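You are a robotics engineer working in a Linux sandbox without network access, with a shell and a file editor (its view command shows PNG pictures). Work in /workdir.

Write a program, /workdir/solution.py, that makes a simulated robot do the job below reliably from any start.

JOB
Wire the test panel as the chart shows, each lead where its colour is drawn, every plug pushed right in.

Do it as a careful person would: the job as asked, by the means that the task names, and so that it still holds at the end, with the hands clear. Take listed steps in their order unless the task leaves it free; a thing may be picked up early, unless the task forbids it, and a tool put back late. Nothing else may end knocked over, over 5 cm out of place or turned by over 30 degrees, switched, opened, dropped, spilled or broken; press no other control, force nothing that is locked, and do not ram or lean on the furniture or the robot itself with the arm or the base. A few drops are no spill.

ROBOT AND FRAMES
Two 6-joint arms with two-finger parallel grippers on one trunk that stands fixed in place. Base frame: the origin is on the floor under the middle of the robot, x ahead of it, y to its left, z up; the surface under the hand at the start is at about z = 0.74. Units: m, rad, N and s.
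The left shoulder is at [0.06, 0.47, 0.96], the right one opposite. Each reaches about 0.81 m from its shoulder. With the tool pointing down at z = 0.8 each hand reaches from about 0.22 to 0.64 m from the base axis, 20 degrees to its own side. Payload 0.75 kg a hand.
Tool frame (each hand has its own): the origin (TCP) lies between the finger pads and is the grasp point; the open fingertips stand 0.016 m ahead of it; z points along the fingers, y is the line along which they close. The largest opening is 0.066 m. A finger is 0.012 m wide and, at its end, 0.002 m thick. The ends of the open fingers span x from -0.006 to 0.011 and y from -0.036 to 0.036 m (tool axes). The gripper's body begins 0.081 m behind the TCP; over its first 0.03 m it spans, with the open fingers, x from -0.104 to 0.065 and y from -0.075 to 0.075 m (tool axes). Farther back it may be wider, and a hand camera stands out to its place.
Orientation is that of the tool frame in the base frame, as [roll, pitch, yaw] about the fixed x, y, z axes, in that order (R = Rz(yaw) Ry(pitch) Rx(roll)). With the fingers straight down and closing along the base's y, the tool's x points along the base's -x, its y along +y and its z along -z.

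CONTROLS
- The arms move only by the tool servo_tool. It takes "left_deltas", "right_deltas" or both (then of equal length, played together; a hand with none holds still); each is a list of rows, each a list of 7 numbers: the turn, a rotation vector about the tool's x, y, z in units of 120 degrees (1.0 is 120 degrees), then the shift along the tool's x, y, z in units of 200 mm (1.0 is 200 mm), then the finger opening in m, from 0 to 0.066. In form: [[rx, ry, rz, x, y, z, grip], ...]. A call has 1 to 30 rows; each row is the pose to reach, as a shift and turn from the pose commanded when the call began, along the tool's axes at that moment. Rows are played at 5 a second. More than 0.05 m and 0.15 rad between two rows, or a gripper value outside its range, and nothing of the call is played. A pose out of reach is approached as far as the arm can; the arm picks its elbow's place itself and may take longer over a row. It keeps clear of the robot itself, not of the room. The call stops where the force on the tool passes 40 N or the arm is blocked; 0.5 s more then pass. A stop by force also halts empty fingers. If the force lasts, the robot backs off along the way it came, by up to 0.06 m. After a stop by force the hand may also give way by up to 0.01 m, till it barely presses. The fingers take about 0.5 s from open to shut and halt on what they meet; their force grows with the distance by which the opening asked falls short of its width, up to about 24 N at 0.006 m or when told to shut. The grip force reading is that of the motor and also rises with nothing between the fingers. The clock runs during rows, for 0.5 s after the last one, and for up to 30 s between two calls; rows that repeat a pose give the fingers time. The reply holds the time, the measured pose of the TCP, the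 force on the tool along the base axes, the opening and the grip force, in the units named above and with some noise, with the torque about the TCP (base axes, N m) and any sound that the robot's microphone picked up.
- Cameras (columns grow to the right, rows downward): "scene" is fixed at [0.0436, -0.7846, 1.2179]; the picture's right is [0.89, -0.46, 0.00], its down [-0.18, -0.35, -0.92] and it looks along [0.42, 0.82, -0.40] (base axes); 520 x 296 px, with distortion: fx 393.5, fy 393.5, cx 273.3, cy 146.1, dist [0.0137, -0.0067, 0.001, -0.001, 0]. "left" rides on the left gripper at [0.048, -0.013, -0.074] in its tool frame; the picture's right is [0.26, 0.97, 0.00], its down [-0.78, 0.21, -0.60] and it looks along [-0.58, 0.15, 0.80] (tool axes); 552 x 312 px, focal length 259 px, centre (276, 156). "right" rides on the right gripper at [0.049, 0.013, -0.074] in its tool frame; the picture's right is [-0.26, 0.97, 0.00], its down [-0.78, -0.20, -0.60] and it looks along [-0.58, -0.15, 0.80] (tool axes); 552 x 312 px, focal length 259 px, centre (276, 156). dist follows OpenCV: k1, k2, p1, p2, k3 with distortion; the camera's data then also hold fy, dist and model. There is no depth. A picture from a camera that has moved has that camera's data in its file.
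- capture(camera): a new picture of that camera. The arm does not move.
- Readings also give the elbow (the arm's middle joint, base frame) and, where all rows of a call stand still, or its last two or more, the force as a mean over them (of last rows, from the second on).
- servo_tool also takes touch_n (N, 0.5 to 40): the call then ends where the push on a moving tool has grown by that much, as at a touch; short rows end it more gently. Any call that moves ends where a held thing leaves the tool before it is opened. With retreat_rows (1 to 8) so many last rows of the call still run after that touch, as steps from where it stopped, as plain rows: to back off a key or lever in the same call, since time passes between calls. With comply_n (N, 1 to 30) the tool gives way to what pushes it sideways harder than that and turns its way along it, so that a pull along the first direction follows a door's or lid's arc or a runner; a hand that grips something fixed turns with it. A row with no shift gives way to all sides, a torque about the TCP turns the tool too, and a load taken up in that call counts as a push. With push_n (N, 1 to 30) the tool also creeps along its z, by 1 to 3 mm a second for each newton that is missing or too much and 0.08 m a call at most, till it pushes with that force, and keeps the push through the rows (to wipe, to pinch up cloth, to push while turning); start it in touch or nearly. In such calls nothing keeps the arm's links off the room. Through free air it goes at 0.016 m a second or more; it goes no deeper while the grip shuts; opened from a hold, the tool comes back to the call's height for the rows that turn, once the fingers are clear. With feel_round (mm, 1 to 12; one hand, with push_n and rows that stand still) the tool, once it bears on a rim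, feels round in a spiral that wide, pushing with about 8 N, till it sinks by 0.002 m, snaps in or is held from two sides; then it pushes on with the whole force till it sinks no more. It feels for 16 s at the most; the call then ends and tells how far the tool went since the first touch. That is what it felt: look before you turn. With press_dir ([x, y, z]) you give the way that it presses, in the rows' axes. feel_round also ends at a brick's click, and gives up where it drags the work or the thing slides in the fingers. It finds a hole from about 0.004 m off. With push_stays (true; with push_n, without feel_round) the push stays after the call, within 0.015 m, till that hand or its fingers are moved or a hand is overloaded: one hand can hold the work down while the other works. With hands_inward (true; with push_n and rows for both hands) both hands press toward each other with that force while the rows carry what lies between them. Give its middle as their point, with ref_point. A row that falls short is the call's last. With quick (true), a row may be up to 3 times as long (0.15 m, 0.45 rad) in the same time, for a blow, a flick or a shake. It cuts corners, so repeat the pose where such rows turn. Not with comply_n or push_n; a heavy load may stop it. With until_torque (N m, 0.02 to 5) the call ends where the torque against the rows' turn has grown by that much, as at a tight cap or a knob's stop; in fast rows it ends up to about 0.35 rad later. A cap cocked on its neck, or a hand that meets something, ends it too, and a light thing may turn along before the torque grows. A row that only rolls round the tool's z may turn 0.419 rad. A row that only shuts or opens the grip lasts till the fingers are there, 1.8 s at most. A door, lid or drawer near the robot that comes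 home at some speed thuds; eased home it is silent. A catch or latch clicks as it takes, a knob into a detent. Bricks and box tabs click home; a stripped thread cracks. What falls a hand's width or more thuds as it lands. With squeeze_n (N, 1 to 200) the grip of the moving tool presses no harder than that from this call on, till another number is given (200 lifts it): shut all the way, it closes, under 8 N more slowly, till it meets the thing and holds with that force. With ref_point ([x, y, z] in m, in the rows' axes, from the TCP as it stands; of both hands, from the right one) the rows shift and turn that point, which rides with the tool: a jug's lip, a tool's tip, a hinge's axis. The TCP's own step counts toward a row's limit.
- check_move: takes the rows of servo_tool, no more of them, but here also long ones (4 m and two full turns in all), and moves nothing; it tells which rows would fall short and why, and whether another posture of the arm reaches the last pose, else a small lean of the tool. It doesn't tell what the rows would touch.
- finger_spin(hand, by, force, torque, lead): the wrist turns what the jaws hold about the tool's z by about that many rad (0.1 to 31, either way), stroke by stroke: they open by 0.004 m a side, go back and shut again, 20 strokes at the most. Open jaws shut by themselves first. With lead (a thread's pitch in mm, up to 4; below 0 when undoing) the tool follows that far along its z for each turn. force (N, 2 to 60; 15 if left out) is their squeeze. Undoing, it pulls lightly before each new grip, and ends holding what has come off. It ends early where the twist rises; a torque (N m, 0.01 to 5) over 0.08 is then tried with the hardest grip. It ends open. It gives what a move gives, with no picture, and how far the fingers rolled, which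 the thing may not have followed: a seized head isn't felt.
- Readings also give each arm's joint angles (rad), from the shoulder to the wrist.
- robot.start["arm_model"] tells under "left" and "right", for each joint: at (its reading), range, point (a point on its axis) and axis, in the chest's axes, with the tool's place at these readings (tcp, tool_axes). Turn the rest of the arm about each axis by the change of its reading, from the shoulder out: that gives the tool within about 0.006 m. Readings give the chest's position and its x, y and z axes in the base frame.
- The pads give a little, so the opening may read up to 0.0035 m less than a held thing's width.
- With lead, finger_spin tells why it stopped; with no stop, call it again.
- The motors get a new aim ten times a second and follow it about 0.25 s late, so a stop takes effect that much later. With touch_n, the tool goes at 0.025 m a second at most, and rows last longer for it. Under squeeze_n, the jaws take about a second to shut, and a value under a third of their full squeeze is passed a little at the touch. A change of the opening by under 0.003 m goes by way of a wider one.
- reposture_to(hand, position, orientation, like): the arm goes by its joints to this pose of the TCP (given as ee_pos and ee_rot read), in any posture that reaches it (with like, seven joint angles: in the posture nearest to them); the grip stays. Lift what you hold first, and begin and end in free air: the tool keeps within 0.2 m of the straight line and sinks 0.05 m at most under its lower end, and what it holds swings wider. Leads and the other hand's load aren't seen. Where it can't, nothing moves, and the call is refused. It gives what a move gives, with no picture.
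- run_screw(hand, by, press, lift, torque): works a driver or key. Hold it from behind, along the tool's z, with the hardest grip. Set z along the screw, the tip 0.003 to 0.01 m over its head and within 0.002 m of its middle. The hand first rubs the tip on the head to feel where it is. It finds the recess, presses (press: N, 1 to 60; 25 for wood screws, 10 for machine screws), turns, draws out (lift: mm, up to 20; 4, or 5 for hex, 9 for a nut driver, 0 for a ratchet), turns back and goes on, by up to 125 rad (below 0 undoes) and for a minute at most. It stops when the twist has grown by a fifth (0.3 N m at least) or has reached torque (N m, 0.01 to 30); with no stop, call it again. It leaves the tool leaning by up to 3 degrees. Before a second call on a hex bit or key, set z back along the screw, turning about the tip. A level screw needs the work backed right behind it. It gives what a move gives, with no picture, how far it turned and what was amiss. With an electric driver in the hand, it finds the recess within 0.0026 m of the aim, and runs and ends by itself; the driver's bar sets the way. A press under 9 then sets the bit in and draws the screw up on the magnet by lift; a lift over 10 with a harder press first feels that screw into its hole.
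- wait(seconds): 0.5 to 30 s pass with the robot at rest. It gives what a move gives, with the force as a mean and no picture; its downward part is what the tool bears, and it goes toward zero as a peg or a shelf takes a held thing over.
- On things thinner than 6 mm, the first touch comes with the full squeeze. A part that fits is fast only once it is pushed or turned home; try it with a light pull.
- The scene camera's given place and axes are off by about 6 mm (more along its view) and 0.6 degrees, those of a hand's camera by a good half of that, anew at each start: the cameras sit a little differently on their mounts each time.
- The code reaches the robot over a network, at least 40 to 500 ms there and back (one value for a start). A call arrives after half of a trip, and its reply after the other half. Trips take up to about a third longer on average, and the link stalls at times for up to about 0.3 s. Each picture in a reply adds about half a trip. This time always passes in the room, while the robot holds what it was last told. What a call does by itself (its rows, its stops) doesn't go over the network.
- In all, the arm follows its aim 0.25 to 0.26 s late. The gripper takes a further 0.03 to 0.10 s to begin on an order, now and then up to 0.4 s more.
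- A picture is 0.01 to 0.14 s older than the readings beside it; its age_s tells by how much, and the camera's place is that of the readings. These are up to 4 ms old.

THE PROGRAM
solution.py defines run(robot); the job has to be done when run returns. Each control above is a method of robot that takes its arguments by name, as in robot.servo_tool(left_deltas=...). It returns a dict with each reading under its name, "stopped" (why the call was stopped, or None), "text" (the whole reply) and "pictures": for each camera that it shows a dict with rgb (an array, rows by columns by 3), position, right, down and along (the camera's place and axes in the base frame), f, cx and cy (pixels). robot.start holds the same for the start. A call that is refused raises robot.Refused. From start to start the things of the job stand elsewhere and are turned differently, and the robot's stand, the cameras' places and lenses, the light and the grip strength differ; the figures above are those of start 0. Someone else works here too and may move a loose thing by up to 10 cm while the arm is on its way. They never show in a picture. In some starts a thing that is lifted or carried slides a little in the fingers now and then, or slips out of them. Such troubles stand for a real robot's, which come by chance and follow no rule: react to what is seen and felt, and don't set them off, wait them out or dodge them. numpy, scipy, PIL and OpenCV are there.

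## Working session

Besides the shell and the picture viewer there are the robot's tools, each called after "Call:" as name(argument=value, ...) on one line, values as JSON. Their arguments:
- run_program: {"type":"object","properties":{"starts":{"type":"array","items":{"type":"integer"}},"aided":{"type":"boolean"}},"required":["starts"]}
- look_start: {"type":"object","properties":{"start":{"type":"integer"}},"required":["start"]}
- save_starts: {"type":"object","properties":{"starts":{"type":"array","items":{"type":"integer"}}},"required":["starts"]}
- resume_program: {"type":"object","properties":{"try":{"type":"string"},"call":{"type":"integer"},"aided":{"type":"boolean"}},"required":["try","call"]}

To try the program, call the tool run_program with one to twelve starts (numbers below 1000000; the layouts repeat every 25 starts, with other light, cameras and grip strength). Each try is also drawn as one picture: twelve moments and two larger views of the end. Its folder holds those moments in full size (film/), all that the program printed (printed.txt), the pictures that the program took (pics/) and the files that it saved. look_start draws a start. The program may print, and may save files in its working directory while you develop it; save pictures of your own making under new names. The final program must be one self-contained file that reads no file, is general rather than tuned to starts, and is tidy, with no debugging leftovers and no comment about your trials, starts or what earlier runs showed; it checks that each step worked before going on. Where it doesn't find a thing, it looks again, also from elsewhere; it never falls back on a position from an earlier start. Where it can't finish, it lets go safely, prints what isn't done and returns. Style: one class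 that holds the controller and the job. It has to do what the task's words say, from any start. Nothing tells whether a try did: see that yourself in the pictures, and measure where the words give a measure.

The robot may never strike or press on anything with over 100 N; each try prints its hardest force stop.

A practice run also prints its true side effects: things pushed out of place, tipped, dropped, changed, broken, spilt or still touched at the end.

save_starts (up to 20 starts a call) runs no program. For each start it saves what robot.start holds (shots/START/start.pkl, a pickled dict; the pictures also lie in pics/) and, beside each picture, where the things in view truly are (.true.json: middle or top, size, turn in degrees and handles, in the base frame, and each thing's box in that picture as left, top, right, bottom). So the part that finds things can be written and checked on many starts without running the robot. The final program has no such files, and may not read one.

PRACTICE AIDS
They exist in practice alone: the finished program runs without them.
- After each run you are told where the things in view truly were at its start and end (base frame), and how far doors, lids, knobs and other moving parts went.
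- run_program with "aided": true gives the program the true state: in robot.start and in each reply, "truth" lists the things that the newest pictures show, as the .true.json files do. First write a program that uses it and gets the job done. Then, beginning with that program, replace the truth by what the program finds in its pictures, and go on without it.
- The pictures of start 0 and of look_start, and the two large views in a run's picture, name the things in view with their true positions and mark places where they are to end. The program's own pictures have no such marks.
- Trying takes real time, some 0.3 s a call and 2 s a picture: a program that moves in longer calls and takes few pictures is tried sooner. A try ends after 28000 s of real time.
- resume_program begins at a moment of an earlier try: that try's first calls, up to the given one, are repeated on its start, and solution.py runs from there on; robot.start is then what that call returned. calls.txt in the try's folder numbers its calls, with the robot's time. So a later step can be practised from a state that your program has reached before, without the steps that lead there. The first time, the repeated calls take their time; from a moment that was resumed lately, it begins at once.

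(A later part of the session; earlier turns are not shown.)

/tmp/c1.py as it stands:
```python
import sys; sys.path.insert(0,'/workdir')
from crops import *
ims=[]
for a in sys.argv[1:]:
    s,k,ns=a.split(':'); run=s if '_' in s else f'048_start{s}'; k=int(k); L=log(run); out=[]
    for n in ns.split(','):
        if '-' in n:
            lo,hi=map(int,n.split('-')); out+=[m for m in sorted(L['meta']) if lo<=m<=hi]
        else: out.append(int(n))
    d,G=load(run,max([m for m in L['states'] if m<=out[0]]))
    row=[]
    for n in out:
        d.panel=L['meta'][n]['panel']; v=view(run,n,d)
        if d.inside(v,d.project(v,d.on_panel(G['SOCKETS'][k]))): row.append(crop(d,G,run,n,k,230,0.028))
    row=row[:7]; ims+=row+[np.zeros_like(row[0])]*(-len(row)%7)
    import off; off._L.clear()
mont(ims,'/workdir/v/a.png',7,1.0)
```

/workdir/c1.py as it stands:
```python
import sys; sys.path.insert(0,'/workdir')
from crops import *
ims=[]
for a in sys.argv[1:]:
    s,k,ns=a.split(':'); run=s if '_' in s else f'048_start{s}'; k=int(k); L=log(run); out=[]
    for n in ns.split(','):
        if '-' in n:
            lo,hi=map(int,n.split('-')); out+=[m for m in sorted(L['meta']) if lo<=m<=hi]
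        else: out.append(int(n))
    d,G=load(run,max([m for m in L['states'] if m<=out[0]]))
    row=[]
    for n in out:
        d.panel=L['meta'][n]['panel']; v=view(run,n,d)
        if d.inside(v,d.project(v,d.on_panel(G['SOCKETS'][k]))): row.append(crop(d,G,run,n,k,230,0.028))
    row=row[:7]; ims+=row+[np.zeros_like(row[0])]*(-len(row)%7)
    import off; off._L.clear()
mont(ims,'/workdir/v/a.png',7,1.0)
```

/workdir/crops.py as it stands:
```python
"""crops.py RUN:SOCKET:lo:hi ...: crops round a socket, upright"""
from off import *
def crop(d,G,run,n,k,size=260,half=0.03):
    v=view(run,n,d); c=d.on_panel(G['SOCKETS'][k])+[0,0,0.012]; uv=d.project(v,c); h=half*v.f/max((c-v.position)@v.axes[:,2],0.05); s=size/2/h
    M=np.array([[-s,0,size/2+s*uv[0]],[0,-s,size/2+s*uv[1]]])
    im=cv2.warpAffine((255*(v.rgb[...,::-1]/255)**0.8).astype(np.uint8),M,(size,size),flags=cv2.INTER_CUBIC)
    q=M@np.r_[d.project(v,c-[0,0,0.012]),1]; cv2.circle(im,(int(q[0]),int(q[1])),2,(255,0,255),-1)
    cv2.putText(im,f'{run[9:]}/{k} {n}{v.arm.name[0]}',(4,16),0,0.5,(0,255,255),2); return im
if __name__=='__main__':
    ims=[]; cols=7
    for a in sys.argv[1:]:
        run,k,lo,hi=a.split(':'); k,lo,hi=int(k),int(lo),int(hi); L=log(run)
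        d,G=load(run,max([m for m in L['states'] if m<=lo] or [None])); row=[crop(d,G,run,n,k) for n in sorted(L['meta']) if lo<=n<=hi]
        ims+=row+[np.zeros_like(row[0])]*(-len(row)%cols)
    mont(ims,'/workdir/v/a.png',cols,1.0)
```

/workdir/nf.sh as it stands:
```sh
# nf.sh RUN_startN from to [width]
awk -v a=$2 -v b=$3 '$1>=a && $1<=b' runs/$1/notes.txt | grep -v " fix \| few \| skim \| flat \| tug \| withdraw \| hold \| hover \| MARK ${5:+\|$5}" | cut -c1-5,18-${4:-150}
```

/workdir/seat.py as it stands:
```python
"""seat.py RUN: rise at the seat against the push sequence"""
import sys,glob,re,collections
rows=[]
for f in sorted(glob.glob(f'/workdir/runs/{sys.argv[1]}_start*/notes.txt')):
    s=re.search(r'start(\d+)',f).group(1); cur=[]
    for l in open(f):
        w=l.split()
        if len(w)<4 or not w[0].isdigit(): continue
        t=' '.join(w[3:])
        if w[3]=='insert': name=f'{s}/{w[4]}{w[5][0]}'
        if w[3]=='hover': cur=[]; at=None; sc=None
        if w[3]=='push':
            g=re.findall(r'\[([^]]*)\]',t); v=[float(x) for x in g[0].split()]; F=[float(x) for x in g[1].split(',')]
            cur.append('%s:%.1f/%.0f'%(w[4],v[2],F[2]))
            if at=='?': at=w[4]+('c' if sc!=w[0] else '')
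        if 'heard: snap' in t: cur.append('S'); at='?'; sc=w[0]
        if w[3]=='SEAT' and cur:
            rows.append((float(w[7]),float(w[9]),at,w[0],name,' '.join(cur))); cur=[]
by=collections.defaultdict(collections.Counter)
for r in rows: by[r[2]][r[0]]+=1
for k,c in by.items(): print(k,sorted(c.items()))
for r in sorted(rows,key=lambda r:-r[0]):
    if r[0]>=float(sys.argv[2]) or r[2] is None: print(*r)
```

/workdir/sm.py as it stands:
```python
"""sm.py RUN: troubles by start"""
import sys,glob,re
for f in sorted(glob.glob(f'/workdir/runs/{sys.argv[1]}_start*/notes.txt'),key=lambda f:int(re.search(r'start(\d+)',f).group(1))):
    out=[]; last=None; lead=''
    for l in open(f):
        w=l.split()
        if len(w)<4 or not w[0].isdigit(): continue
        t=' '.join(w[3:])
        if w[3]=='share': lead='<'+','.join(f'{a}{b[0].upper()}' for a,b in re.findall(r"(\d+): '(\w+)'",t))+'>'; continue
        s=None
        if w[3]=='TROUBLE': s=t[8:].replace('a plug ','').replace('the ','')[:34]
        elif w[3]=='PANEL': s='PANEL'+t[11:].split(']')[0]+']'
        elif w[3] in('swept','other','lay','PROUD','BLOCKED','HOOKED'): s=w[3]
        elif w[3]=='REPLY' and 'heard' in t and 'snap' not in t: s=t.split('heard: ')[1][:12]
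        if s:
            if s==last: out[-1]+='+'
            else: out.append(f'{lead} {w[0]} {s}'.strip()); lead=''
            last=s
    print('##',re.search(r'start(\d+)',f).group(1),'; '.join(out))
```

Call:
run_program(starts=[126,127,129,130,133,134,139,142,143,144,146,147])

```text
start 126: the program ran to its end; ended at 1468 s after 837 calls; force stops 2, the hardest at 40 N; side effects: none; picture: runs/049_start126/film.png
truly, at the start (base frame, m): red test lead middle [0.37, -0.336, 0.754]; red test plug middle [0.35, -0.24, 0.757], turned -97.0 degrees; red test plug middle [0.39, -0.24, 0.757], turned -86.0 degrees; orange test lead middle [0.45, 0.276, 0.754]; orange test plug middle [0.43, 0.18, 0.757], turned -96.0 degrees; orange test plug middle [0.47, 0.18, 0.757], turned -84.0 degrees; yellow test lead middle [0.292, -0.066, 0.754]; yellow test plug middle [0.272, 0.03, 0.757], turned -72.0 degrees; yellow test plug middle [0.312, 0.03, 0.757], turned -106.0 degrees; black test lead middle [0.53, -0.336, 0.754]; black test plug middle [0.51, -0.24, 0.757], turned -106.0 degrees; black test plug middle [0.55, -0.24, 0.757], turned -57.0 degrees; pink test lead middle [0.29, 0.276, 0.754]; pink test plug middle [0.27, 0.18, 0.757], turned -116.0 degrees; pink test plug middle [0.31, 0.18, 0.757], turned -57.0 degrees; blue test lead middle [0.53, 0.276, 0.754]
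truly, at the end (base frame, m): red test lead middle [0.548, 0.019, 0.837]; red test plug middle [0.496, -0.011, 0.803], turned -167.0 degrees; red test plug middle [0.496, 0.046, 0.803], turned 89.0 degrees; orange test lead middle [0.547, -0.083, 0.829]; orange test plug middle [0.496, -0.049, 0.803], turned -28.0 degrees; orange test plug middle [0.496, -0.106, 0.803], turned 80.0 degrees; yellow test lead middle [0.477, -0.101, 0.831]; yellow test plug middle [0.496, -0.144, 0.803], turned -105.0 degrees; yellow test plug middle [0.44, -0.144, 0.803], turned 69.0 degrees; black test lead middle [0.469, 0.133, 0.844]; black test plug middle [0.496, 0.084, 0.803], turned 65.0 degrees; black test plug middle [0.44, 0.084, 0.803], turned -154.0 degrees; pink test lead middle [0.409, -0.019, 0.835]; pink test plug middle [0.384, -0.106, 0.803], turned 116.0 degrees; pink test plug middle [0.44, 0.046, 0.803], turned -12.0 degrees; blue test lead middle [0.451, -0.077, 0.864]
All leads are plugged in as the chart shows.
SEATED 18 troubles 1 calls 837 cpu 100

start 127: the program ran to its end; ended at 1631 s after 921 calls; force stops 3, the hardest at 40 N; side effects: none; picture: runs/049_start127/film.png
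truly, at the start (base frame, m): red test lead middle [0.37, -0.236, 0.754]; red test plug middle [0.35, -0.14, 0.757], turned -97.0 degrees; red test plug middle [0.39, -0.14, 0.757], turned -86.0 degrees; orange test lead middle [0.45, 0.376, 0.754]; orange test plug middle [0.43, 0.28, 0.757], turned -96.0 degrees; orange test plug middle [0.47, 0.28, 0.757], turned -84.0 degrees; yellow test lead middle [0.292, 0.034, 0.754]; yellow test plug middle [0.272, 0.13, 0.757], turned -72.0 degrees; yellow test plug middle [0.312, 0.13, 0.757], turned -106.0 degrees; black test lead middle [0.53, -0.236, 0.754]; black test plug middle [0.51, -0.14, 0.757], turned -106.0 degrees; black test plug middle [0.55, -0.14, 0.757], turned -57.0 degrees; pink test lead middle [0.29, 0.376, 0.754]; pink test plug middle [0.27, 0.28, 0.757], turned -116.0 degrees; pink test plug middle [0.31, 0.28, 0.757], turned -57.0 degrees; blue test lead middle [0.53, 0.376, 0.754]
truly, at the end (base frame, m): red test lead middle [0.546, 0.128, 0.863]; orange test lead middle [0.523, 0.012, 0.887]; orange test plug middle [0.496, -0.006, 0.803], turned 116.0 degrees; orange test plug middle [0.496, 0.051, 0.803], turned -14.0 degrees; yellow test lead middle [0.461, -0.095, 0.839]; yellow test plug middle [0.44, -0.044, 0.803], turned 147.0 degrees; yellow test plug middle [0.496, -0.044, 0.803], turned -65.0 degrees; black test lead middle [0.482, 0.138, 0.827]; black test plug middle [0.44, 0.184, 0.803], turned -155.0 degrees; black test plug middle [0.496, 0.184, 0.803], turned 89.0 degrees; pink test lead middle [0.448, 0.053, 0.843]; pink test plug middle [0.384, -0.006, 0.803], turned -24.0 degrees; pink test plug middle [0.44, 0.146, 0.803], turned 92.0 degrees; blue test lead middle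 [0.426, 0.004, 0.832]; blue test plug middle [0.44, 0.108, 0.803], turned 121.0 degrees; blue test plug middle [0.384, -0.044, 0.803], turned -23.0 degrees
All leads are plugged in as the chart shows.
SEATED 18 troubles 1 calls 921 cpu 131

start 129: the program ran to its end; ended at 1329 s after 880 calls; force stops 0; side effects: none; picture: runs/049_start129/film.png
truly, at the start (base frame, m): red test lead middle [0.42, -0.236, 0.754]; red test plug middle [0.4, -0.14, 0.757], turned -97.0 degrees; red test plug middle [0.44, -0.14, 0.757], turned -86.0 degrees; orange test lead middle [0.5, 0.376, 0.754]; orange test plug middle [0.48, 0.28, 0.757], turned -96.0 degrees; orange test plug middle [0.52, 0.28, 0.757], turned -84.0 degrees; yellow test lead middle [0.342, 0.034, 0.754]; yellow test plug middle [0.322, 0.13, 0.757], turned -72.0 degrees; yellow test plug middle [0.362, 0.13, 0.757], turned -106.0 degrees; black test lead middle [0.58, -0.236, 0.754]; black test plug middle [0.56, -0.14, 0.757], turned -106.0 degrees; black test plug middle [0.6, -0.14, 0.757], turned -57.0 degrees; pink test lead middle [0.34, 0.376, 0.754]; pink test plug middle [0.32, 0.28, 0.757], turned -116.0 degrees; pink test plug middle [0.36, 0.28, 0.757], turned -57.0 degrees; blue test lead middle [0.58, 0.376, 0.754]
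truly, at the end (base frame, m): red test lead middle [0.584, 0.083, 0.852]; red test plug middle [0.546, 0.089, 0.803], turned 71.0 degrees; red test plug middle [0.546, 0.146, 0.803], turned 147.0 degrees; orange test lead middle [0.568, 0.012, 0.889]; orange test plug middle [0.546, -0.006, 0.803], turned 125.0 degrees; orange test plug middle [0.546, 0.051, 0.803], turned -21.0 degrees; yellow test lead middle [0.514, -0.094, 0.834]; yellow test plug middle [0.49, -0.044, 0.803], turned 145.0 degrees; yellow test plug middle [0.546, -0.044, 0.803], turned -76.0 degrees; black test lead middle [0.517, 0.133, 0.821]; black test plug middle [0.49, 0.184, 0.803], turned 77.0 degrees; black test plug middle [0.546, 0.184, 0.803], turned 45.0 degrees; pink test lead middle [0.457, 0.074, 0.819]; pink test plug middle [0.434, -0.006, 0.803], turned 138.0 degrees; pink test plug middle [0.49, 0.146, 0.803], turned -16.0 degrees; blue test lead middle [0.476, 0.029, 0.873]
All leads are plugged in as the chart shows.
SEATED 18 troubles 0 calls 880 cpu 110

start 130: the program ran to its end; ended at 1227 s after 854 calls; force stops 0; side effects: none; picture: runs/049_start130/film.png
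truly, at the start (base frame, m): red test lead middle [0.37, -0.336, 0.754]; red test plug middle [0.35, -0.24, 0.757], turned -97.0 degrees; red test plug middle [0.39, -0.24, 0.757], turned -86.0 degrees; orange test lead middle [0.45, 0.276, 0.754]; orange test plug middle [0.43, 0.18, 0.757], turned -96.0 degrees; orange test plug middle [0.47, 0.18, 0.757], turned -84.0 degrees; yellow test lead middle [0.292, -0.066, 0.754]; yellow test plug middle [0.272, 0.03, 0.757], turned -72.0 degrees; yellow test plug middle [0.312, 0.03, 0.757], turned -106.0 degrees; black test lead middle [0.53, -0.336, 0.754]; black test plug middle [0.51, -0.24, 0.757], turned -106.0 degrees; black test plug middle [0.55, -0.24, 0.757], turned -57.0 degrees; pink test lead middle [0.29, 0.276, 0.754]; pink test plug middle [0.27, 0.18, 0.757], turned -116.0 degrees; pink test plug middle [0.31, 0.18, 0.757], turned -57.0 degrees; blue test lead middle [0.53, 0.276, 0.754]
truly, at the end (base frame, m): red test lead middle [0.55, 0.021, 0.847]; red test plug middle [0.496, -0.011, 0.803], turned -163.0 degrees; red test plug middle [0.496, 0.046, 0.803], turned 118.0 degrees; orange test lead middle [0.523, -0.088, 0.887]; orange test plug middle [0.496, -0.106, 0.803], turned 114.0 degrees; orange test plug middle [0.496, -0.049, 0.803], turned -22.0 degrees; yellow test lead middle [0.471, -0.105, 0.825]; yellow test plug middle [0.496, -0.144, 0.803], turned -114.0 degrees; yellow test plug middle [0.44, -0.144, 0.803], turned 75.0 degrees; black test lead middle [0.51, 0.066, 0.868]; black test plug middle [0.44, 0.084, 0.803], turned -149.0 degrees; black test plug middle [0.496, 0.084, 0.803], turned 87.0 degrees; pink test lead middle [0.405, -0.016, 0.827]; pink test plug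 middle [0.384, -0.106, 0.803], turned 121.0 degrees; pink test plug middle [0.44, 0.046, 0.803], turned -19.0 degrees; blue test lead middle [0.455, -0.076, 0.845]
All leads are plugged in as the chart shows.
SEATED 18 troubles 1 calls 854 cpu 105

start 133: the program ran to its end; ended at 1332 s after 896 calls; force stops 1, the hardest at 40 N; side effects: none; picture: runs/049_start133/film.png
truly, at the start (base frame, m): red test lead middle [0.42, -0.385, 0.754]; red test plug middle [0.4, -0.29, 0.757], turned -97.0 degrees; red test plug middle [0.44, -0.29, 0.757], turned -86.0 degrees; orange test lead middle [0.5, 0.226, 0.754]; orange test plug middle [0.48, 0.13, 0.757], turned -96.0 degrees; orange test plug middle [0.52, 0.13, 0.757], turned -84.0 degrees; yellow test lead middle [0.342, -0.116, 0.754]; yellow test plug middle [0.322, -0.02, 0.757], turned -72.0 degrees; yellow test plug middle [0.362, -0.02, 0.757], turned -106.0 degrees; black test lead middle [0.58, -0.386, 0.754]; black test plug middle [0.56, -0.29, 0.757], turned -106.0 degrees; black test plug middle [0.6, -0.29, 0.757], turned -57.0 degrees; pink test lead middle [0.34, 0.226, 0.754]; pink test plug middle [0.32, 0.13, 0.757], turned -116.0 degrees; pink test plug middle [0.36, 0.13, 0.757], turned -57.0 degrees; blue test lead middle [0.58, 0.226, 0.754]
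truly, at the end (base frame, m): red test lead middle [0.598, -0.031, 0.841]; red test plug middle [0.544, -0.063, 0.803], turned -157.0 degrees; red test plug middle [0.544, -0.006, 0.803], turned 111.0 degrees; orange test lead middle [0.537, -0.087, 0.829]; orange test plug middle [0.543, -0.158, 0.803], turned 98.0 degrees; orange test plug middle [0.544, -0.101, 0.803], turned 39.0 degrees; yellow test lead middle [0.519, -0.144, 0.835]; yellow test plug middle [0.543, -0.196, 0.803], turned -127.0 degrees; yellow test plug middle [0.487, -0.195, 0.803], turned -177.0 degrees; black test lead middle [0.52, 0.083, 0.843]; black test plug middle [0.545, 0.032, 0.803], turned 48.0 degrees; black test plug middle [0.489, 0.033, 0.803], turned -158.0 degrees; pink test lead middle [0.499, -0.097, 0.851]; pink test plug middle [0.431, -0.157, 0.803], turned -37.0 degrees; pink test plug middle [0.488, -0.005, 0.803], turned 121.0 degrees; blue test lead middle [0.503, -0.127, 0.852]
All leads are plugged in as the chart shows.
SEATED 18 troubles 0 calls 896 cpu 109

start 134: the program ran to its end; ended at 1462 s after 880 calls; force stops 0; side effects: none; picture: runs/049_start134/film.png
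truly, at the start (base frame, m): red test lead middle [0.37, -0.235, 0.754]; red test plug middle [0.35, -0.14, 0.757], turned -97.0 degrees; red test plug middle [0.39, -0.14, 0.757], turned -86.0 degrees; orange test lead middle [0.449, 0.376, 0.754]; orange test plug middle [0.43, 0.28, 0.757], turned -96.0 degrees; orange test plug middle [0.47, 0.28, 0.757], turned -84.0 degrees; yellow test lead middle [0.292, 0.034, 0.754]; yellow test plug middle [0.272, 0.13, 0.757], turned -72.0 degrees; yellow test plug middle [0.312, 0.13, 0.757], turned -106.0 degrees; black test lead middle [0.53, -0.236, 0.754]; black test plug middle [0.51, -0.14, 0.757], turned -106.0 degrees; black test plug middle [0.55, -0.14, 0.757], turned -57.0 degrees; pink test lead middle [0.29, 0.376, 0.754]; pink test plug middle [0.27, 0.28, 0.757], turned -116.0 degrees; pink test plug middle [0.31, 0.28, 0.757], turned -57.0 degrees; blue test lead middle [0.53, 0.376, 0.754]
truly, at the end (base frame, m): red test lead middle [0.545, 0.129, 0.863]; red test plug middle [0.496, 0.089, 0.803], turned -148.0 degrees; orange test lead middle [0.55, 0.021, 0.837]; orange test plug middle [0.496, 0.051, 0.803], turned -12.0 degrees; orange test plug middle [0.496, -0.006, 0.803], turned 46.0 degrees; yellow test lead middle [0.466, -0.093, 0.834]; yellow test plug middle [0.44, -0.044, 0.803], turned 150.0 degrees; black test lead middle [0.495, 0.144, 0.822]; black test plug middle [0.439, 0.184, 0.803], turned 157.0 degrees; pink test lead middle [0.441, 0.057, 0.835]; pink test plug middle [0.439, 0.146, 0.803], turned 159.0 degrees; blue test lead middle [0.451, 0.018, 0.854]; blue test plug middle [0.44, 0.108, 0.803], turned 68.0 degrees; green test lead middle [0.453, 0.117, 0.831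]; green test plug middle [0.439, 0.032, 0.803], turned -158.0 degrees; green test plug middle [0.383, 0.184, 0.803], turned 88.0 degrees
All leads are plugged in as the chart shows.
SEATED 18 troubles 1 calls 880 cpu 120

start 139: the program ran to its end; ended at 1270 s after 905 calls; force stops 1, the hardest at 40 N; side effects: none; picture: runs/049_start139/film.png
truly, at the start (base frame, m): red test lead middle [0.42, -0.236, 0.754]; red test plug middle [0.4, -0.14, 0.757], turned -97.0 degrees; red test plug middle [0.44, -0.14, 0.757], turned -86.0 degrees; orange test lead middle [0.5, 0.376, 0.754]; orange test plug middle [0.48, 0.28, 0.757], turned -96.0 degrees; orange test plug middle [0.52, 0.28, 0.757], turned -84.0 degrees; yellow test lead middle [0.342, 0.034, 0.754]; yellow test plug middle [0.322, 0.13, 0.757], turned -72.0 degrees; yellow test plug middle [0.362, 0.13, 0.757], turned -106.0 degrees; black test lead middle [0.58, -0.236, 0.754]; black test plug middle [0.56, -0.14, 0.757], turned -106.0 degrees; black test plug middle [0.6, -0.14, 0.757], turned -57.0 degrees; pink test lead middle [0.34, 0.376, 0.754]; pink test plug middle [0.32, 0.28, 0.757], turned -116.0 degrees; pink test plug middle [0.36, 0.28, 0.757], turned -57.0 degrees; blue test lead middle [0.58, 0.376, 0.754]
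truly, at the end (base frame, m): red test lead middle [0.583, 0.08, 0.852]; red test plug middle [0.544, 0.086, 0.803], turned 72.0 degrees; red test plug middle [0.545, 0.143, 0.803], turned 143.0 degrees; orange test lead middle [0.598, 0.018, 0.834]; orange test plug middle [0.544, 0.048, 0.803], turned -11.0 degrees; orange test plug middle [0.544, -0.009, 0.803], turned 46.0 degrees; yellow test lead middle [0.512, -0.095, 0.833]; yellow test plug middle [0.487, -0.046, 0.803], turned 148.0 degrees; yellow test plug middle [0.543, -0.047, 0.803], turned -89.0 degrees; black test lead middle [0.51, 0.133, 0.817]; black test plug middle [0.489, 0.182, 0.803], turned 83.0 degrees; black test plug middle [0.545, 0.181, 0.803], turned 46.0 degrees; pink test lead middle [0.501, 0.051, 0.833]; pink test plug middle [0.489, 0.144, 0.803], turned -6.0 degrees; pink test plug middle [0.431, -0.008, 0.803], turned 60.0 degrees; blue test lead middle [0.502, 0.021, 0.842]
All leads are plugged in as the chart shows.
SEATED 18 troubles 0 calls 905 cpu 116

start 142: the program ran to its end; ended at 1643 s after 997 calls; force stops 0; side effects: none; picture: runs/049_start142/film.png
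truly, at the start (base frame, m): red test lead middle [0.42, -0.285, 0.754]; red test plug middle [0.4, -0.19, 0.757], turned -97.0 degrees; red test plug middle [0.44, -0.19, 0.757], turned -86.0 degrees; orange test lead middle [0.5, 0.326, 0.754]; orange test plug middle [0.48, 0.23, 0.757], turned -96.0 degrees; orange test plug middle [0.52, 0.23, 0.757], turned -84.0 degrees; yellow test lead middle [0.342, -0.016, 0.754]; yellow test plug middle [0.322, 0.08, 0.757], turned -72.0 degrees; yellow test plug middle [0.362, 0.08, 0.757], turned -106.0 degrees; black test lead middle [0.58, -0.286, 0.754]; black test plug middle [0.56, -0.19, 0.757], turned -106.0 degrees; black test plug middle [0.6, -0.19, 0.757], turned -57.0 degrees; pink test lead middle [0.34, 0.326, 0.754]; pink test plug middle [0.32, 0.23, 0.757], turned -116.0 degrees; pink test plug middle [0.36, 0.23, 0.757], turned -57.0 degrees; blue test lead middle [0.58, 0.326, 0.754]
truly, at the end (base frame, m): red test lead middle [0.589, 0.066, 0.863]; red test plug middle [0.541, 0.032, 0.803], turned -81.0 degrees; red test plug middle [0.542, 0.089, 0.803], turned 153.0 degrees; orange test lead middle [0.593, -0.037, 0.833]; orange test plug middle [0.54, -0.006, 0.803], turned -19.0 degrees; orange test plug middle [0.538, -0.063, 0.803], turned 53.0 degrees; yellow test lead middle [0.516, -0.059, 0.826]; yellow test plug middle [0.537, -0.101, 0.803], turned -116.0 degrees; yellow test plug middle [0.481, -0.099, 0.803], turned 52.0 degrees; black test lead middle [0.521, 0.079, 0.817]; black test plug middle [0.488, 0.129, 0.803], turned 37.0 degrees; black test plug middle [0.543, 0.127, 0.803], turned 123.0 degrees; pink test lead middle [0.485, -0.004, 0.83]; pink test plug middle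 [0.486, 0.091, 0.803], turned 160.0 degrees; pink test plug middle [0.426, -0.06, 0.803], turned -29.0 degrees; blue test lead middle [0.495, -0.041, 0.846]
All leads are plugged in as the chart shows.
SEATED 18 troubles 1 calls 997 cpu 129

start 143: the program ran to its end; ended at 1385 s after 840 calls; force stops 1, the hardest at 40 N; side effects: none; picture: runs/049_start143/film.png
truly, at the start (base frame, m): red test lead middle [0.42, -0.286, 0.754]; red test plug middle [0.4, -0.19, 0.757], turned -97.0 degrees; red test plug middle [0.44, -0.19, 0.757], turned -86.0 degrees; orange test lead middle [0.5, 0.326, 0.754]; orange test plug middle [0.48, 0.23, 0.757], turned -96.0 degrees; orange test plug middle [0.52, 0.23, 0.757], turned -84.0 degrees; yellow test lead middle [0.342, -0.016, 0.754]; yellow test plug middle [0.322, 0.08, 0.757], turned -72.0 degrees; yellow test plug middle [0.362, 0.08, 0.757], turned -106.0 degrees; black test lead middle [0.58, -0.286, 0.754]; black test plug middle [0.56, -0.19, 0.757], turned -106.0 degrees; black test plug middle [0.6, -0.19, 0.757], turned -57.0 degrees; pink test lead middle [0.34, 0.326, 0.754]; pink test plug middle [0.32, 0.23, 0.757], turned -116.0 degrees; pink test plug middle [0.36, 0.23, 0.757], turned -57.0 degrees; blue test lead middle [0.58, 0.326, 0.754]
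truly, at the end (base frame, m): red test lead middle [0.599, 0.076, 0.852]; red test plug middle [0.546, 0.039, 0.803], turned -154.0 degrees; red test plug middle [0.546, 0.096, 0.803], turned 141.0 degrees; orange test lead middle [0.6, -0.035, 0.836]; orange test plug middle [0.546, 0.001, 0.803], turned -28.0 degrees; orange test plug middle [0.546, -0.056, 0.803], turned 35.0 degrees; yellow test lead middle [0.549, -0.055, 0.853]; yellow test plug middle [0.49, -0.094, 0.803], turned -4.0 degrees; yellow test plug middle [0.546, -0.094, 0.803], turned -172.0 degrees; black test lead middle [0.5, 0.098, 0.817]; black test plug middle [0.546, 0.134, 0.803], turned 80.0 degrees; black test plug middle [0.49, 0.134, 0.803], turned 47.0 degrees; pink test lead middle [0.491, 0.006, 0.852]; pink test plug middle [0.434, -0.056, 0.803], turned -33.0 degrees; pink test plug middle [0.49, 0.096, 0.803], turned 111.0 degrees; blue test lead middle [0.473, -0.039, 0.835]
All leads are plugged in as the chart shows.
SEATED 18 troubles 0 calls 840 cpu 107

start 144: the program ran to its end; ended at 1484 s after 904 calls; force stops 0; side effects: none; picture: runs/049_start144/film.png
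truly, at the start (base frame, m): red test lead middle [0.42, -0.385, 0.754]; red test plug middle [0.4, -0.29, 0.757], turned -97.0 degrees; red test plug middle [0.44, -0.29, 0.757], turned -86.0 degrees; orange test lead middle [0.5, 0.226, 0.754]; orange test plug middle [0.48, 0.13, 0.757], turned -96.0 degrees; orange test plug middle [0.52, 0.13, 0.757], turned -84.0 degrees; yellow test lead middle [0.342, -0.116, 0.754]; yellow test plug middle [0.322, -0.02, 0.757], turned -72.0 degrees; yellow test plug middle [0.362, -0.02, 0.757], turned -106.0 degrees; black test lead middle [0.58, -0.386, 0.754]; black test plug middle [0.56, -0.29, 0.757], turned -106.0 degrees; black test plug middle [0.6, -0.29, 0.757], turned -57.0 degrees; pink test lead middle [0.34, 0.226, 0.754]; pink test plug middle [0.32, 0.13, 0.757], turned -116.0 degrees; pink test plug middle [0.36, 0.13, 0.757], turned -57.0 degrees; blue test lead middle [0.58, 0.226, 0.754]
truly, at the end (base frame, m): red test lead middle [0.56, -0.006, 0.883]; red test plug middle [0.541, 0.003, 0.803], turned 34.0 degrees; red test plug middle [0.541, -0.054, 0.803], turned -164.0 degrees; orange test lead middle [0.53, -0.133, 0.818]; orange test plug middle [0.541, -0.149, 0.803], turned -10.0 degrees; orange test plug middle [0.541, -0.092, 0.803], turned 36.0 degrees; yellow test lead middle [0.523, -0.138, 0.833]; yellow test plug middle [0.541, -0.187, 0.803], turned -126.0 degrees; yellow test plug middle [0.485, -0.187, 0.803], turned 171.0 degrees; black test lead middle [0.542, 0.029, 0.885]; black test plug middle [0.485, 0.041, 0.803], turned -157.0 degrees; black test plug middle [0.541, 0.041, 0.803], turned 107.0 degrees; pink test lead middle [0.482, -0.085, 0.829]; pink test plug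 middle [0.485, 0.003, 0.803], turned 163.0 degrees; pink test plug middle [0.429, -0.149, 0.803], turned -31.0 degrees; blue test lead middle [0.501, -0.12, 0.847]
All leads are plugged in as the chart shows.
SEATED 18 troubles 0 calls 904 cpu 115

start 146: the program ran to its end; ended at 1362 s after 929 calls; force stops 2, the hardest at 40 N; side effects: none; picture: runs/049_start146/film.png
truly, at the start (base frame, m): red test lead middle [0.42, -0.236, 0.754]; red test plug middle [0.4, -0.14, 0.757], turned -97.0 degrees; red test plug middle [0.44, -0.14, 0.757], turned -86.0 degrees; orange test lead middle [0.5, 0.376, 0.754]; orange test plug middle [0.48, 0.28, 0.757], turned -96.0 degrees; orange test plug middle [0.52, 0.28, 0.757], turned -84.0 degrees; yellow test lead middle [0.342, 0.034, 0.754]; yellow test plug middle [0.322, 0.13, 0.757], turned -72.0 degrees; yellow test plug middle [0.362, 0.13, 0.757], turned -106.0 degrees; black test lead middle [0.58, -0.236, 0.754]; black test plug middle [0.56, -0.14, 0.757], turned -106.0 degrees; black test plug middle [0.6, -0.14, 0.757], turned -57.0 degrees; pink test lead middle [0.34, 0.376, 0.754]; pink test plug middle [0.32, 0.28, 0.757], turned -116.0 degrees; pink test plug middle [0.36, 0.28, 0.757], turned -57.0 degrees; blue test lead middle [0.58, 0.376, 0.754]
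truly, at the end (base frame, m): red test lead middle [0.584, 0.085, 0.849]; red test plug middle [0.544, 0.09, 0.803], turned 70.0 degrees; red test plug middle [0.544, 0.147, 0.803], turned 138.0 degrees; orange test lead middle [0.599, 0.02, 0.831]; orange test plug middle [0.545, 0.052, 0.803], turned -11.0 degrees; orange test plug middle [0.545, -0.005, 0.803], turned 47.0 degrees; yellow test lead middle [0.516, -0.093, 0.834]; yellow test plug middle [0.489, -0.043, 0.803], turned 153.0 degrees; yellow test plug middle [0.545, -0.043, 0.803], turned -76.0 degrees; black test lead middle [0.471, 0.18, 0.82]; black test plug middle [0.544, 0.185, 0.803], turned 26.0 degrees; black test plug middle [0.488, 0.185, 0.803], turned 56.0 degrees; pink test lead middle [0.498, 0.054, 0.826]; pink test plug middle [0.488, 0.147, 0.803], turned -11.0 degrees; blue test lead middle [0.503, 0.025, 0.837]; blue test plug middle [0.488, 0.109, 0.803], turned 6.0 degrees
All leads are plugged in as the chart shows.
SEATED 18 troubles 1 calls 929 cpu 118

start 147: the program ran to its end; ended at 1260 s after 879 calls; force stops 0; side effects: none; picture: runs/049_start147/film.png
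truly, at the start (base frame, m): red test lead middle [0.42, -0.336, 0.754]; red test plug middle [0.4, -0.24, 0.757], turned -97.0 degrees; red test plug middle [0.44, -0.24, 0.757], turned -86.0 degrees; orange test lead middle [0.5, 0.276, 0.754]; orange test plug middle [0.48, 0.18, 0.757], turned -96.0 degrees; orange test plug middle [0.52, 0.18, 0.757], turned -84.0 degrees; yellow test lead middle [0.342, -0.066, 0.754]; yellow test plug middle [0.322, 0.03, 0.757], turned -72.0 degrees; yellow test plug middle [0.362, 0.03, 0.757], turned -106.0 degrees; black test lead middle [0.58, -0.336, 0.754]; black test plug middle [0.56, -0.24, 0.757], turned -106.0 degrees; black test plug middle [0.6, -0.24, 0.757], turned -57.0 degrees; pink test lead middle [0.34, 0.276, 0.754]; pink test plug middle [0.32, 0.18, 0.757], turned -116.0 degrees; pink test plug middle [0.36, 0.18, 0.757], turned -57.0 degrees; blue test lead middle [0.58, 0.276, 0.754]
truly, at the end (base frame, m): red test lead middle [0.6, 0.021, 0.849]; red test plug middle [0.546, -0.011, 0.803], turned -165.0 degrees; red test plug middle [0.546, 0.046, 0.803], turned 133.0 degrees; orange test lead middle [0.599, -0.087, 0.834]; orange test plug middle [0.546, -0.049, 0.803], turned -26.0 degrees; orange test plug middle [0.546, -0.106, 0.803], turned 35.0 degrees; yellow test lead middle [0.536, -0.106, 0.821]; yellow test plug middle [0.489, -0.144, 0.803], turned 57.0 degrees; yellow test plug middle [0.546, -0.144, 0.803], turned -174.0 degrees; black test lead middle [0.548, 0.07, 0.882]; black test plug middle [0.49, 0.084, 0.803], turned -149.0 degrees; black test plug middle [0.546, 0.084, 0.803], turned 122.0 degrees; pink test lead middle [0.458, -0.019, 0.844]; pink test plug middle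 [0.433, -0.106, 0.803], turned 118.0 degrees; pink test plug middle [0.49, 0.046, 0.803], turned -24.0 degrees; blue test lead middle [0.503, -0.077, 0.835]
All leads are plugged in as the chart shows.
SEATED 18 troubles 0 calls 879 cpu 114
```

```bash
cd /workdir; python sm.py 049 | cut -c1-500; python seat.py 049 0.75 | cut -c1-170; for s in 126 127 129 130 133 134 139 142 143 144 146 147; do echo -n "$s: "; grep " inspect" runs/049_start$s/notes.txt | awk '{d=$(NF-1)+$NF; if (d>-3 || $NF>0.5) printf "%s@%s(%.1f %.1f) ", $5,$1, $(NF-1), $NF}'; echo; done; grep -H "stopped in" runs/049*/notes.txt | cut -c10-19,29-34,52-200
```

```text
## 126 <11L,14R> 608 an arm was stopped
## 127 <0L,6L> 106 lay++; <7R,16L> 634 an arm was stopped
## 129 <1L,2L> 104 lay+
## 130 <11L,14R> 521 other; <10L,13R> 665 is not where it was seen
## 133 <3R,4R> 105 lay+; <1L,2R> 331 BLOCKED
## 134 <0L,6L> 106 lay; <9R,15L> 802 has swung in fingers; 807 lay
## 139 <1L,2L> 110 lay+; <10R,13L> 648 BLOCKED
## 142 <0L,6L> 107 lay; <1L,2R> 228 BLOCKED; 238 other+; 279 did not go into its socket; 286 lay; 290 PANEL [-0.0027 -0.0045 0 -0.0285]; 312 lay; <10R,13L> 658 BLOCKED; 690 other
## 143 <0L,6L> 105 lay
## 144 <3R,4R> 107 lay+; <11R,14L> 503 BLOCKED; 506 pop; <8L,17R> 692 PANEL [-0.004 0.006 0 0.0032]
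## 146 <1L,2L> 102 lay+; <7L,16R> 463 BLOCKED; <11L,14R> 554 is not where it was seen; <10R,13L> 729 other
## 147 <5R,12R> 108 lay+
7 [(-1.0, 13), (-0.75, 42), (-0.5, 55), (-0.25, 16), (0.0, 12), (0.25, 15), (0.5, 9), (1.0, 1), (1.25, 1), (2.75, 1)]
11 [(-0.75, 1), (-0.25, 1)]
11c [(-1.0, 3), (-0.5, 7), (-0.25, 2), (0.0, 1), (0.25, 1), (0.5, 1)]
3 [(-1.0, 1), (-0.75, 7), (-0.5, 13), (-0.25, 2), (0.0, 4), (0.25, 3), (0.5, 1)]
14c [(0.0, 1)]
14 [(3.75, 1)]
None [(-0.25, 1)]
3.75 2.203 14 566 139/11l 0:-6.9/8 3:-7.5/14 7:-7.9/22 11:-9.1/26 S 14:-14.9/25
2.75 1.47 7 819 143/15l 0:-8.8/7 3:-10.8/13 S 7:-15.5/18 11:-15.3/17
1.25 -1.84 7 466 139/7l 0:-9.2/7 3:-12.2/13 S 7:-15.4/16 11:-15.4/16
1.0 -0.7061 7 860 129/15r 0:-9.9/7 3:-12.2/13 S 7:-15.3/18 11:-15.3/14
-0.25 -14.08 None 383 143/5r 0:-7.8/7 3:-11.1/12 7:-14.7/14 11:-15.7/8 14:-16.5/12
126: 11@833(-4.7 1.9) 
127: 
129: 14@876(-0.2 -1.0) 15@876(2.9 -1.6) 
130: 
133: 
134: 
139: 11@901(2.2 -1.0) 
142: 11@993(-4.9 2.5) 
143: 7@836(-6.6 0.7) 
144: 
146: 
147: 
start126/n 608  stopped in row 4 (left hand): the force on the tool passed its limit at 40 N (the readings are from after the stop); the commanded pose is now the me
start126/n 652  stopped in row 1 (right hand): the force on the tool passed its limit at 40 N (the readings are from after the stop); the commanded pose is now the m
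start127/n 466  stopped in row 1 (right hand): the force on the tool passed its limit at 40 N (the readings are from after the stop); the commanded pose is now the m
start127/n 634  stopped in row 2 (left hand): the force on the tool passed its limit at 40 N (the readings are from after the stop); the commanded pose is now the me
start127/n 653  stopped in row 1 (left hand): the force on the tool passed its limit at 40 N (the readings are from after the stop); the commanded pose is now the me
start133/n 165  stopped in row 1 (right hand): the force on the tool passed its limit at 40 N (the readings are from after the stop); the commanded pose is now the m
start139/n  62  stopped in row 1 (right hand): the force on the tool passed its limit at 40 N (the readings are from after the stop); the commanded pose is now the m
start143/n 334  stopped in row 1 (right hand): the force on the tool passed its limit at 40 N (the readings are from after the stop); the commanded pose is now the m
start146/n 431  stopped in row 1 (left hand): the force on the tool passed its limit at 40 N (the readings are from after the stop); the commanded pose is now the me
start146/n 841  stopped in row 1 (left hand): the force on the tool passed its limit at 40 N (the readings are from after the stop); the commanded pose is now the me
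```

```bash
cd /workdir; python c1.py 049_start139:11:566-573,885-901 049_start143:15:819-836 049_start129:15:860-876 049_start142:11:975-993 049_start126:11:815-833; sh nf.sh 049_start126 595 625 140 | head -24; echo;  sh nf.sh 049_start127 620 655 140 | head -20
```

```text
 595 dip [0.4 1.1 -4.2] [-10.3, 16.0, 4.8]
 597 push 0 [1.5 -2.2 -4.5] [7.9, -11.9, 1.4]
 598 push 3 [1.7 -1.4 -8.3] [10.6, -15.1, 1.7]
 600 push 7 [0.9 -1.4 -8.6] [6.5, -10.7, 9.0]
 601 REPLY heard: snap
 602 push 11 [-0.3 2 -15.7] [6.9, -9.9, 10.4]
 605 SEAT 11 left True -0.25 15.1 -4.702
 608 REPLY stopped in row 4 (left hand): the force on the tool passed its limit at 40 N (the readings are from after the stop); 
 608 TROUBLE an arm was stopped
 613 insert 14 right 25
 618 stereo [22.3 0 28] 49.27 [0.5062 0.3038] moved [0.1817 0.1563 -1.365]
 620 dip [0.9694 0.7202 0.3393] [-3.3, -5.8, 7.5]
 621 rub [-0.8 -0.4 -3.7] [3.4, 9.6, -3.5]
 622 dip [-0.9 -0.4 -3.9] [-2.7, -3.9, 5.4]
 624 push 0 [-0.4 0 -7.8] [-5.9, -9.5, 6.0]
 625 push 3 [-0.8 0.2 -11.2] [-5.5, -8.9, 12.9]

 622 SEAT 13 left True -0.75 21.84 -3.53
 624 share {7: 'right', 16: 'left'}
 629 found [([0.31, 0.281, 0.751], [0.0, 0.99, 0.11], [0.51, 0.99], [0.3, 0.58]), ([0.269, 0.281, 0.755], [0.01, 0.99, 0.17], [0
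 629 pick (7, 16) left 0.5643 48 [-0.0019 -0.6691 -0.7432]
 631 plug [0.2686 0.2802 0.7561] [0.0192 0.9998 -0.0001] [0.5536] 0.8188 [0 0 0] miss [-13.6 2.4 42.5]
 633 plug [0.2688 0.28 0.756] [0.0167 0.9999 -0.0001] [0.6011] 0.8797 [0.2136 -0.1917 -0.0138] miss [-4.6 2.5 15.7]
 634 REPLY stopped in row 2 (left hand): the force on the tool passed its limit at 40 N (the readings are from after the stop); 
 634 TROUBLE an arm was stopped
 646 found [([0.269, 0.283, 0.758], [0.01, 0.99, -0.12], [0.95, 0.8], [0.47, 0.4]), ([0.309, 0.282, 0.756], [0.01, 1.0, -0.01], 
 646 pick (7, 16) left 0.5378 48 [-0.0214 -0.6688 -0.7432]
 648 plug [0.2685 0.2801 0.7561] [0.019 0.9998 -0.0001] [0.5573] 0.6338 [0 0 0] miss [-11.3 2.5 39.6]
 650 plug [0.2686 0.2802 0.756] [0.0124 0.9999 -0.0001] [0.6623] 0.8575 [0.095 0.0669 -0.0259] miss [-1.2 0.2 13.9]
 652 plug [0.2686 0.2804 0.7561] [0.0186 0.9998 -0.0001] [0.6208] 0.8687 [0.0252 0.2463 0.0573] miss [-0.7 5.2 0.7]
 653 REPLY stopped in row 1 (left hand): the force on the tool passed its limit at 40 N (the readings are from after the stop); 
```

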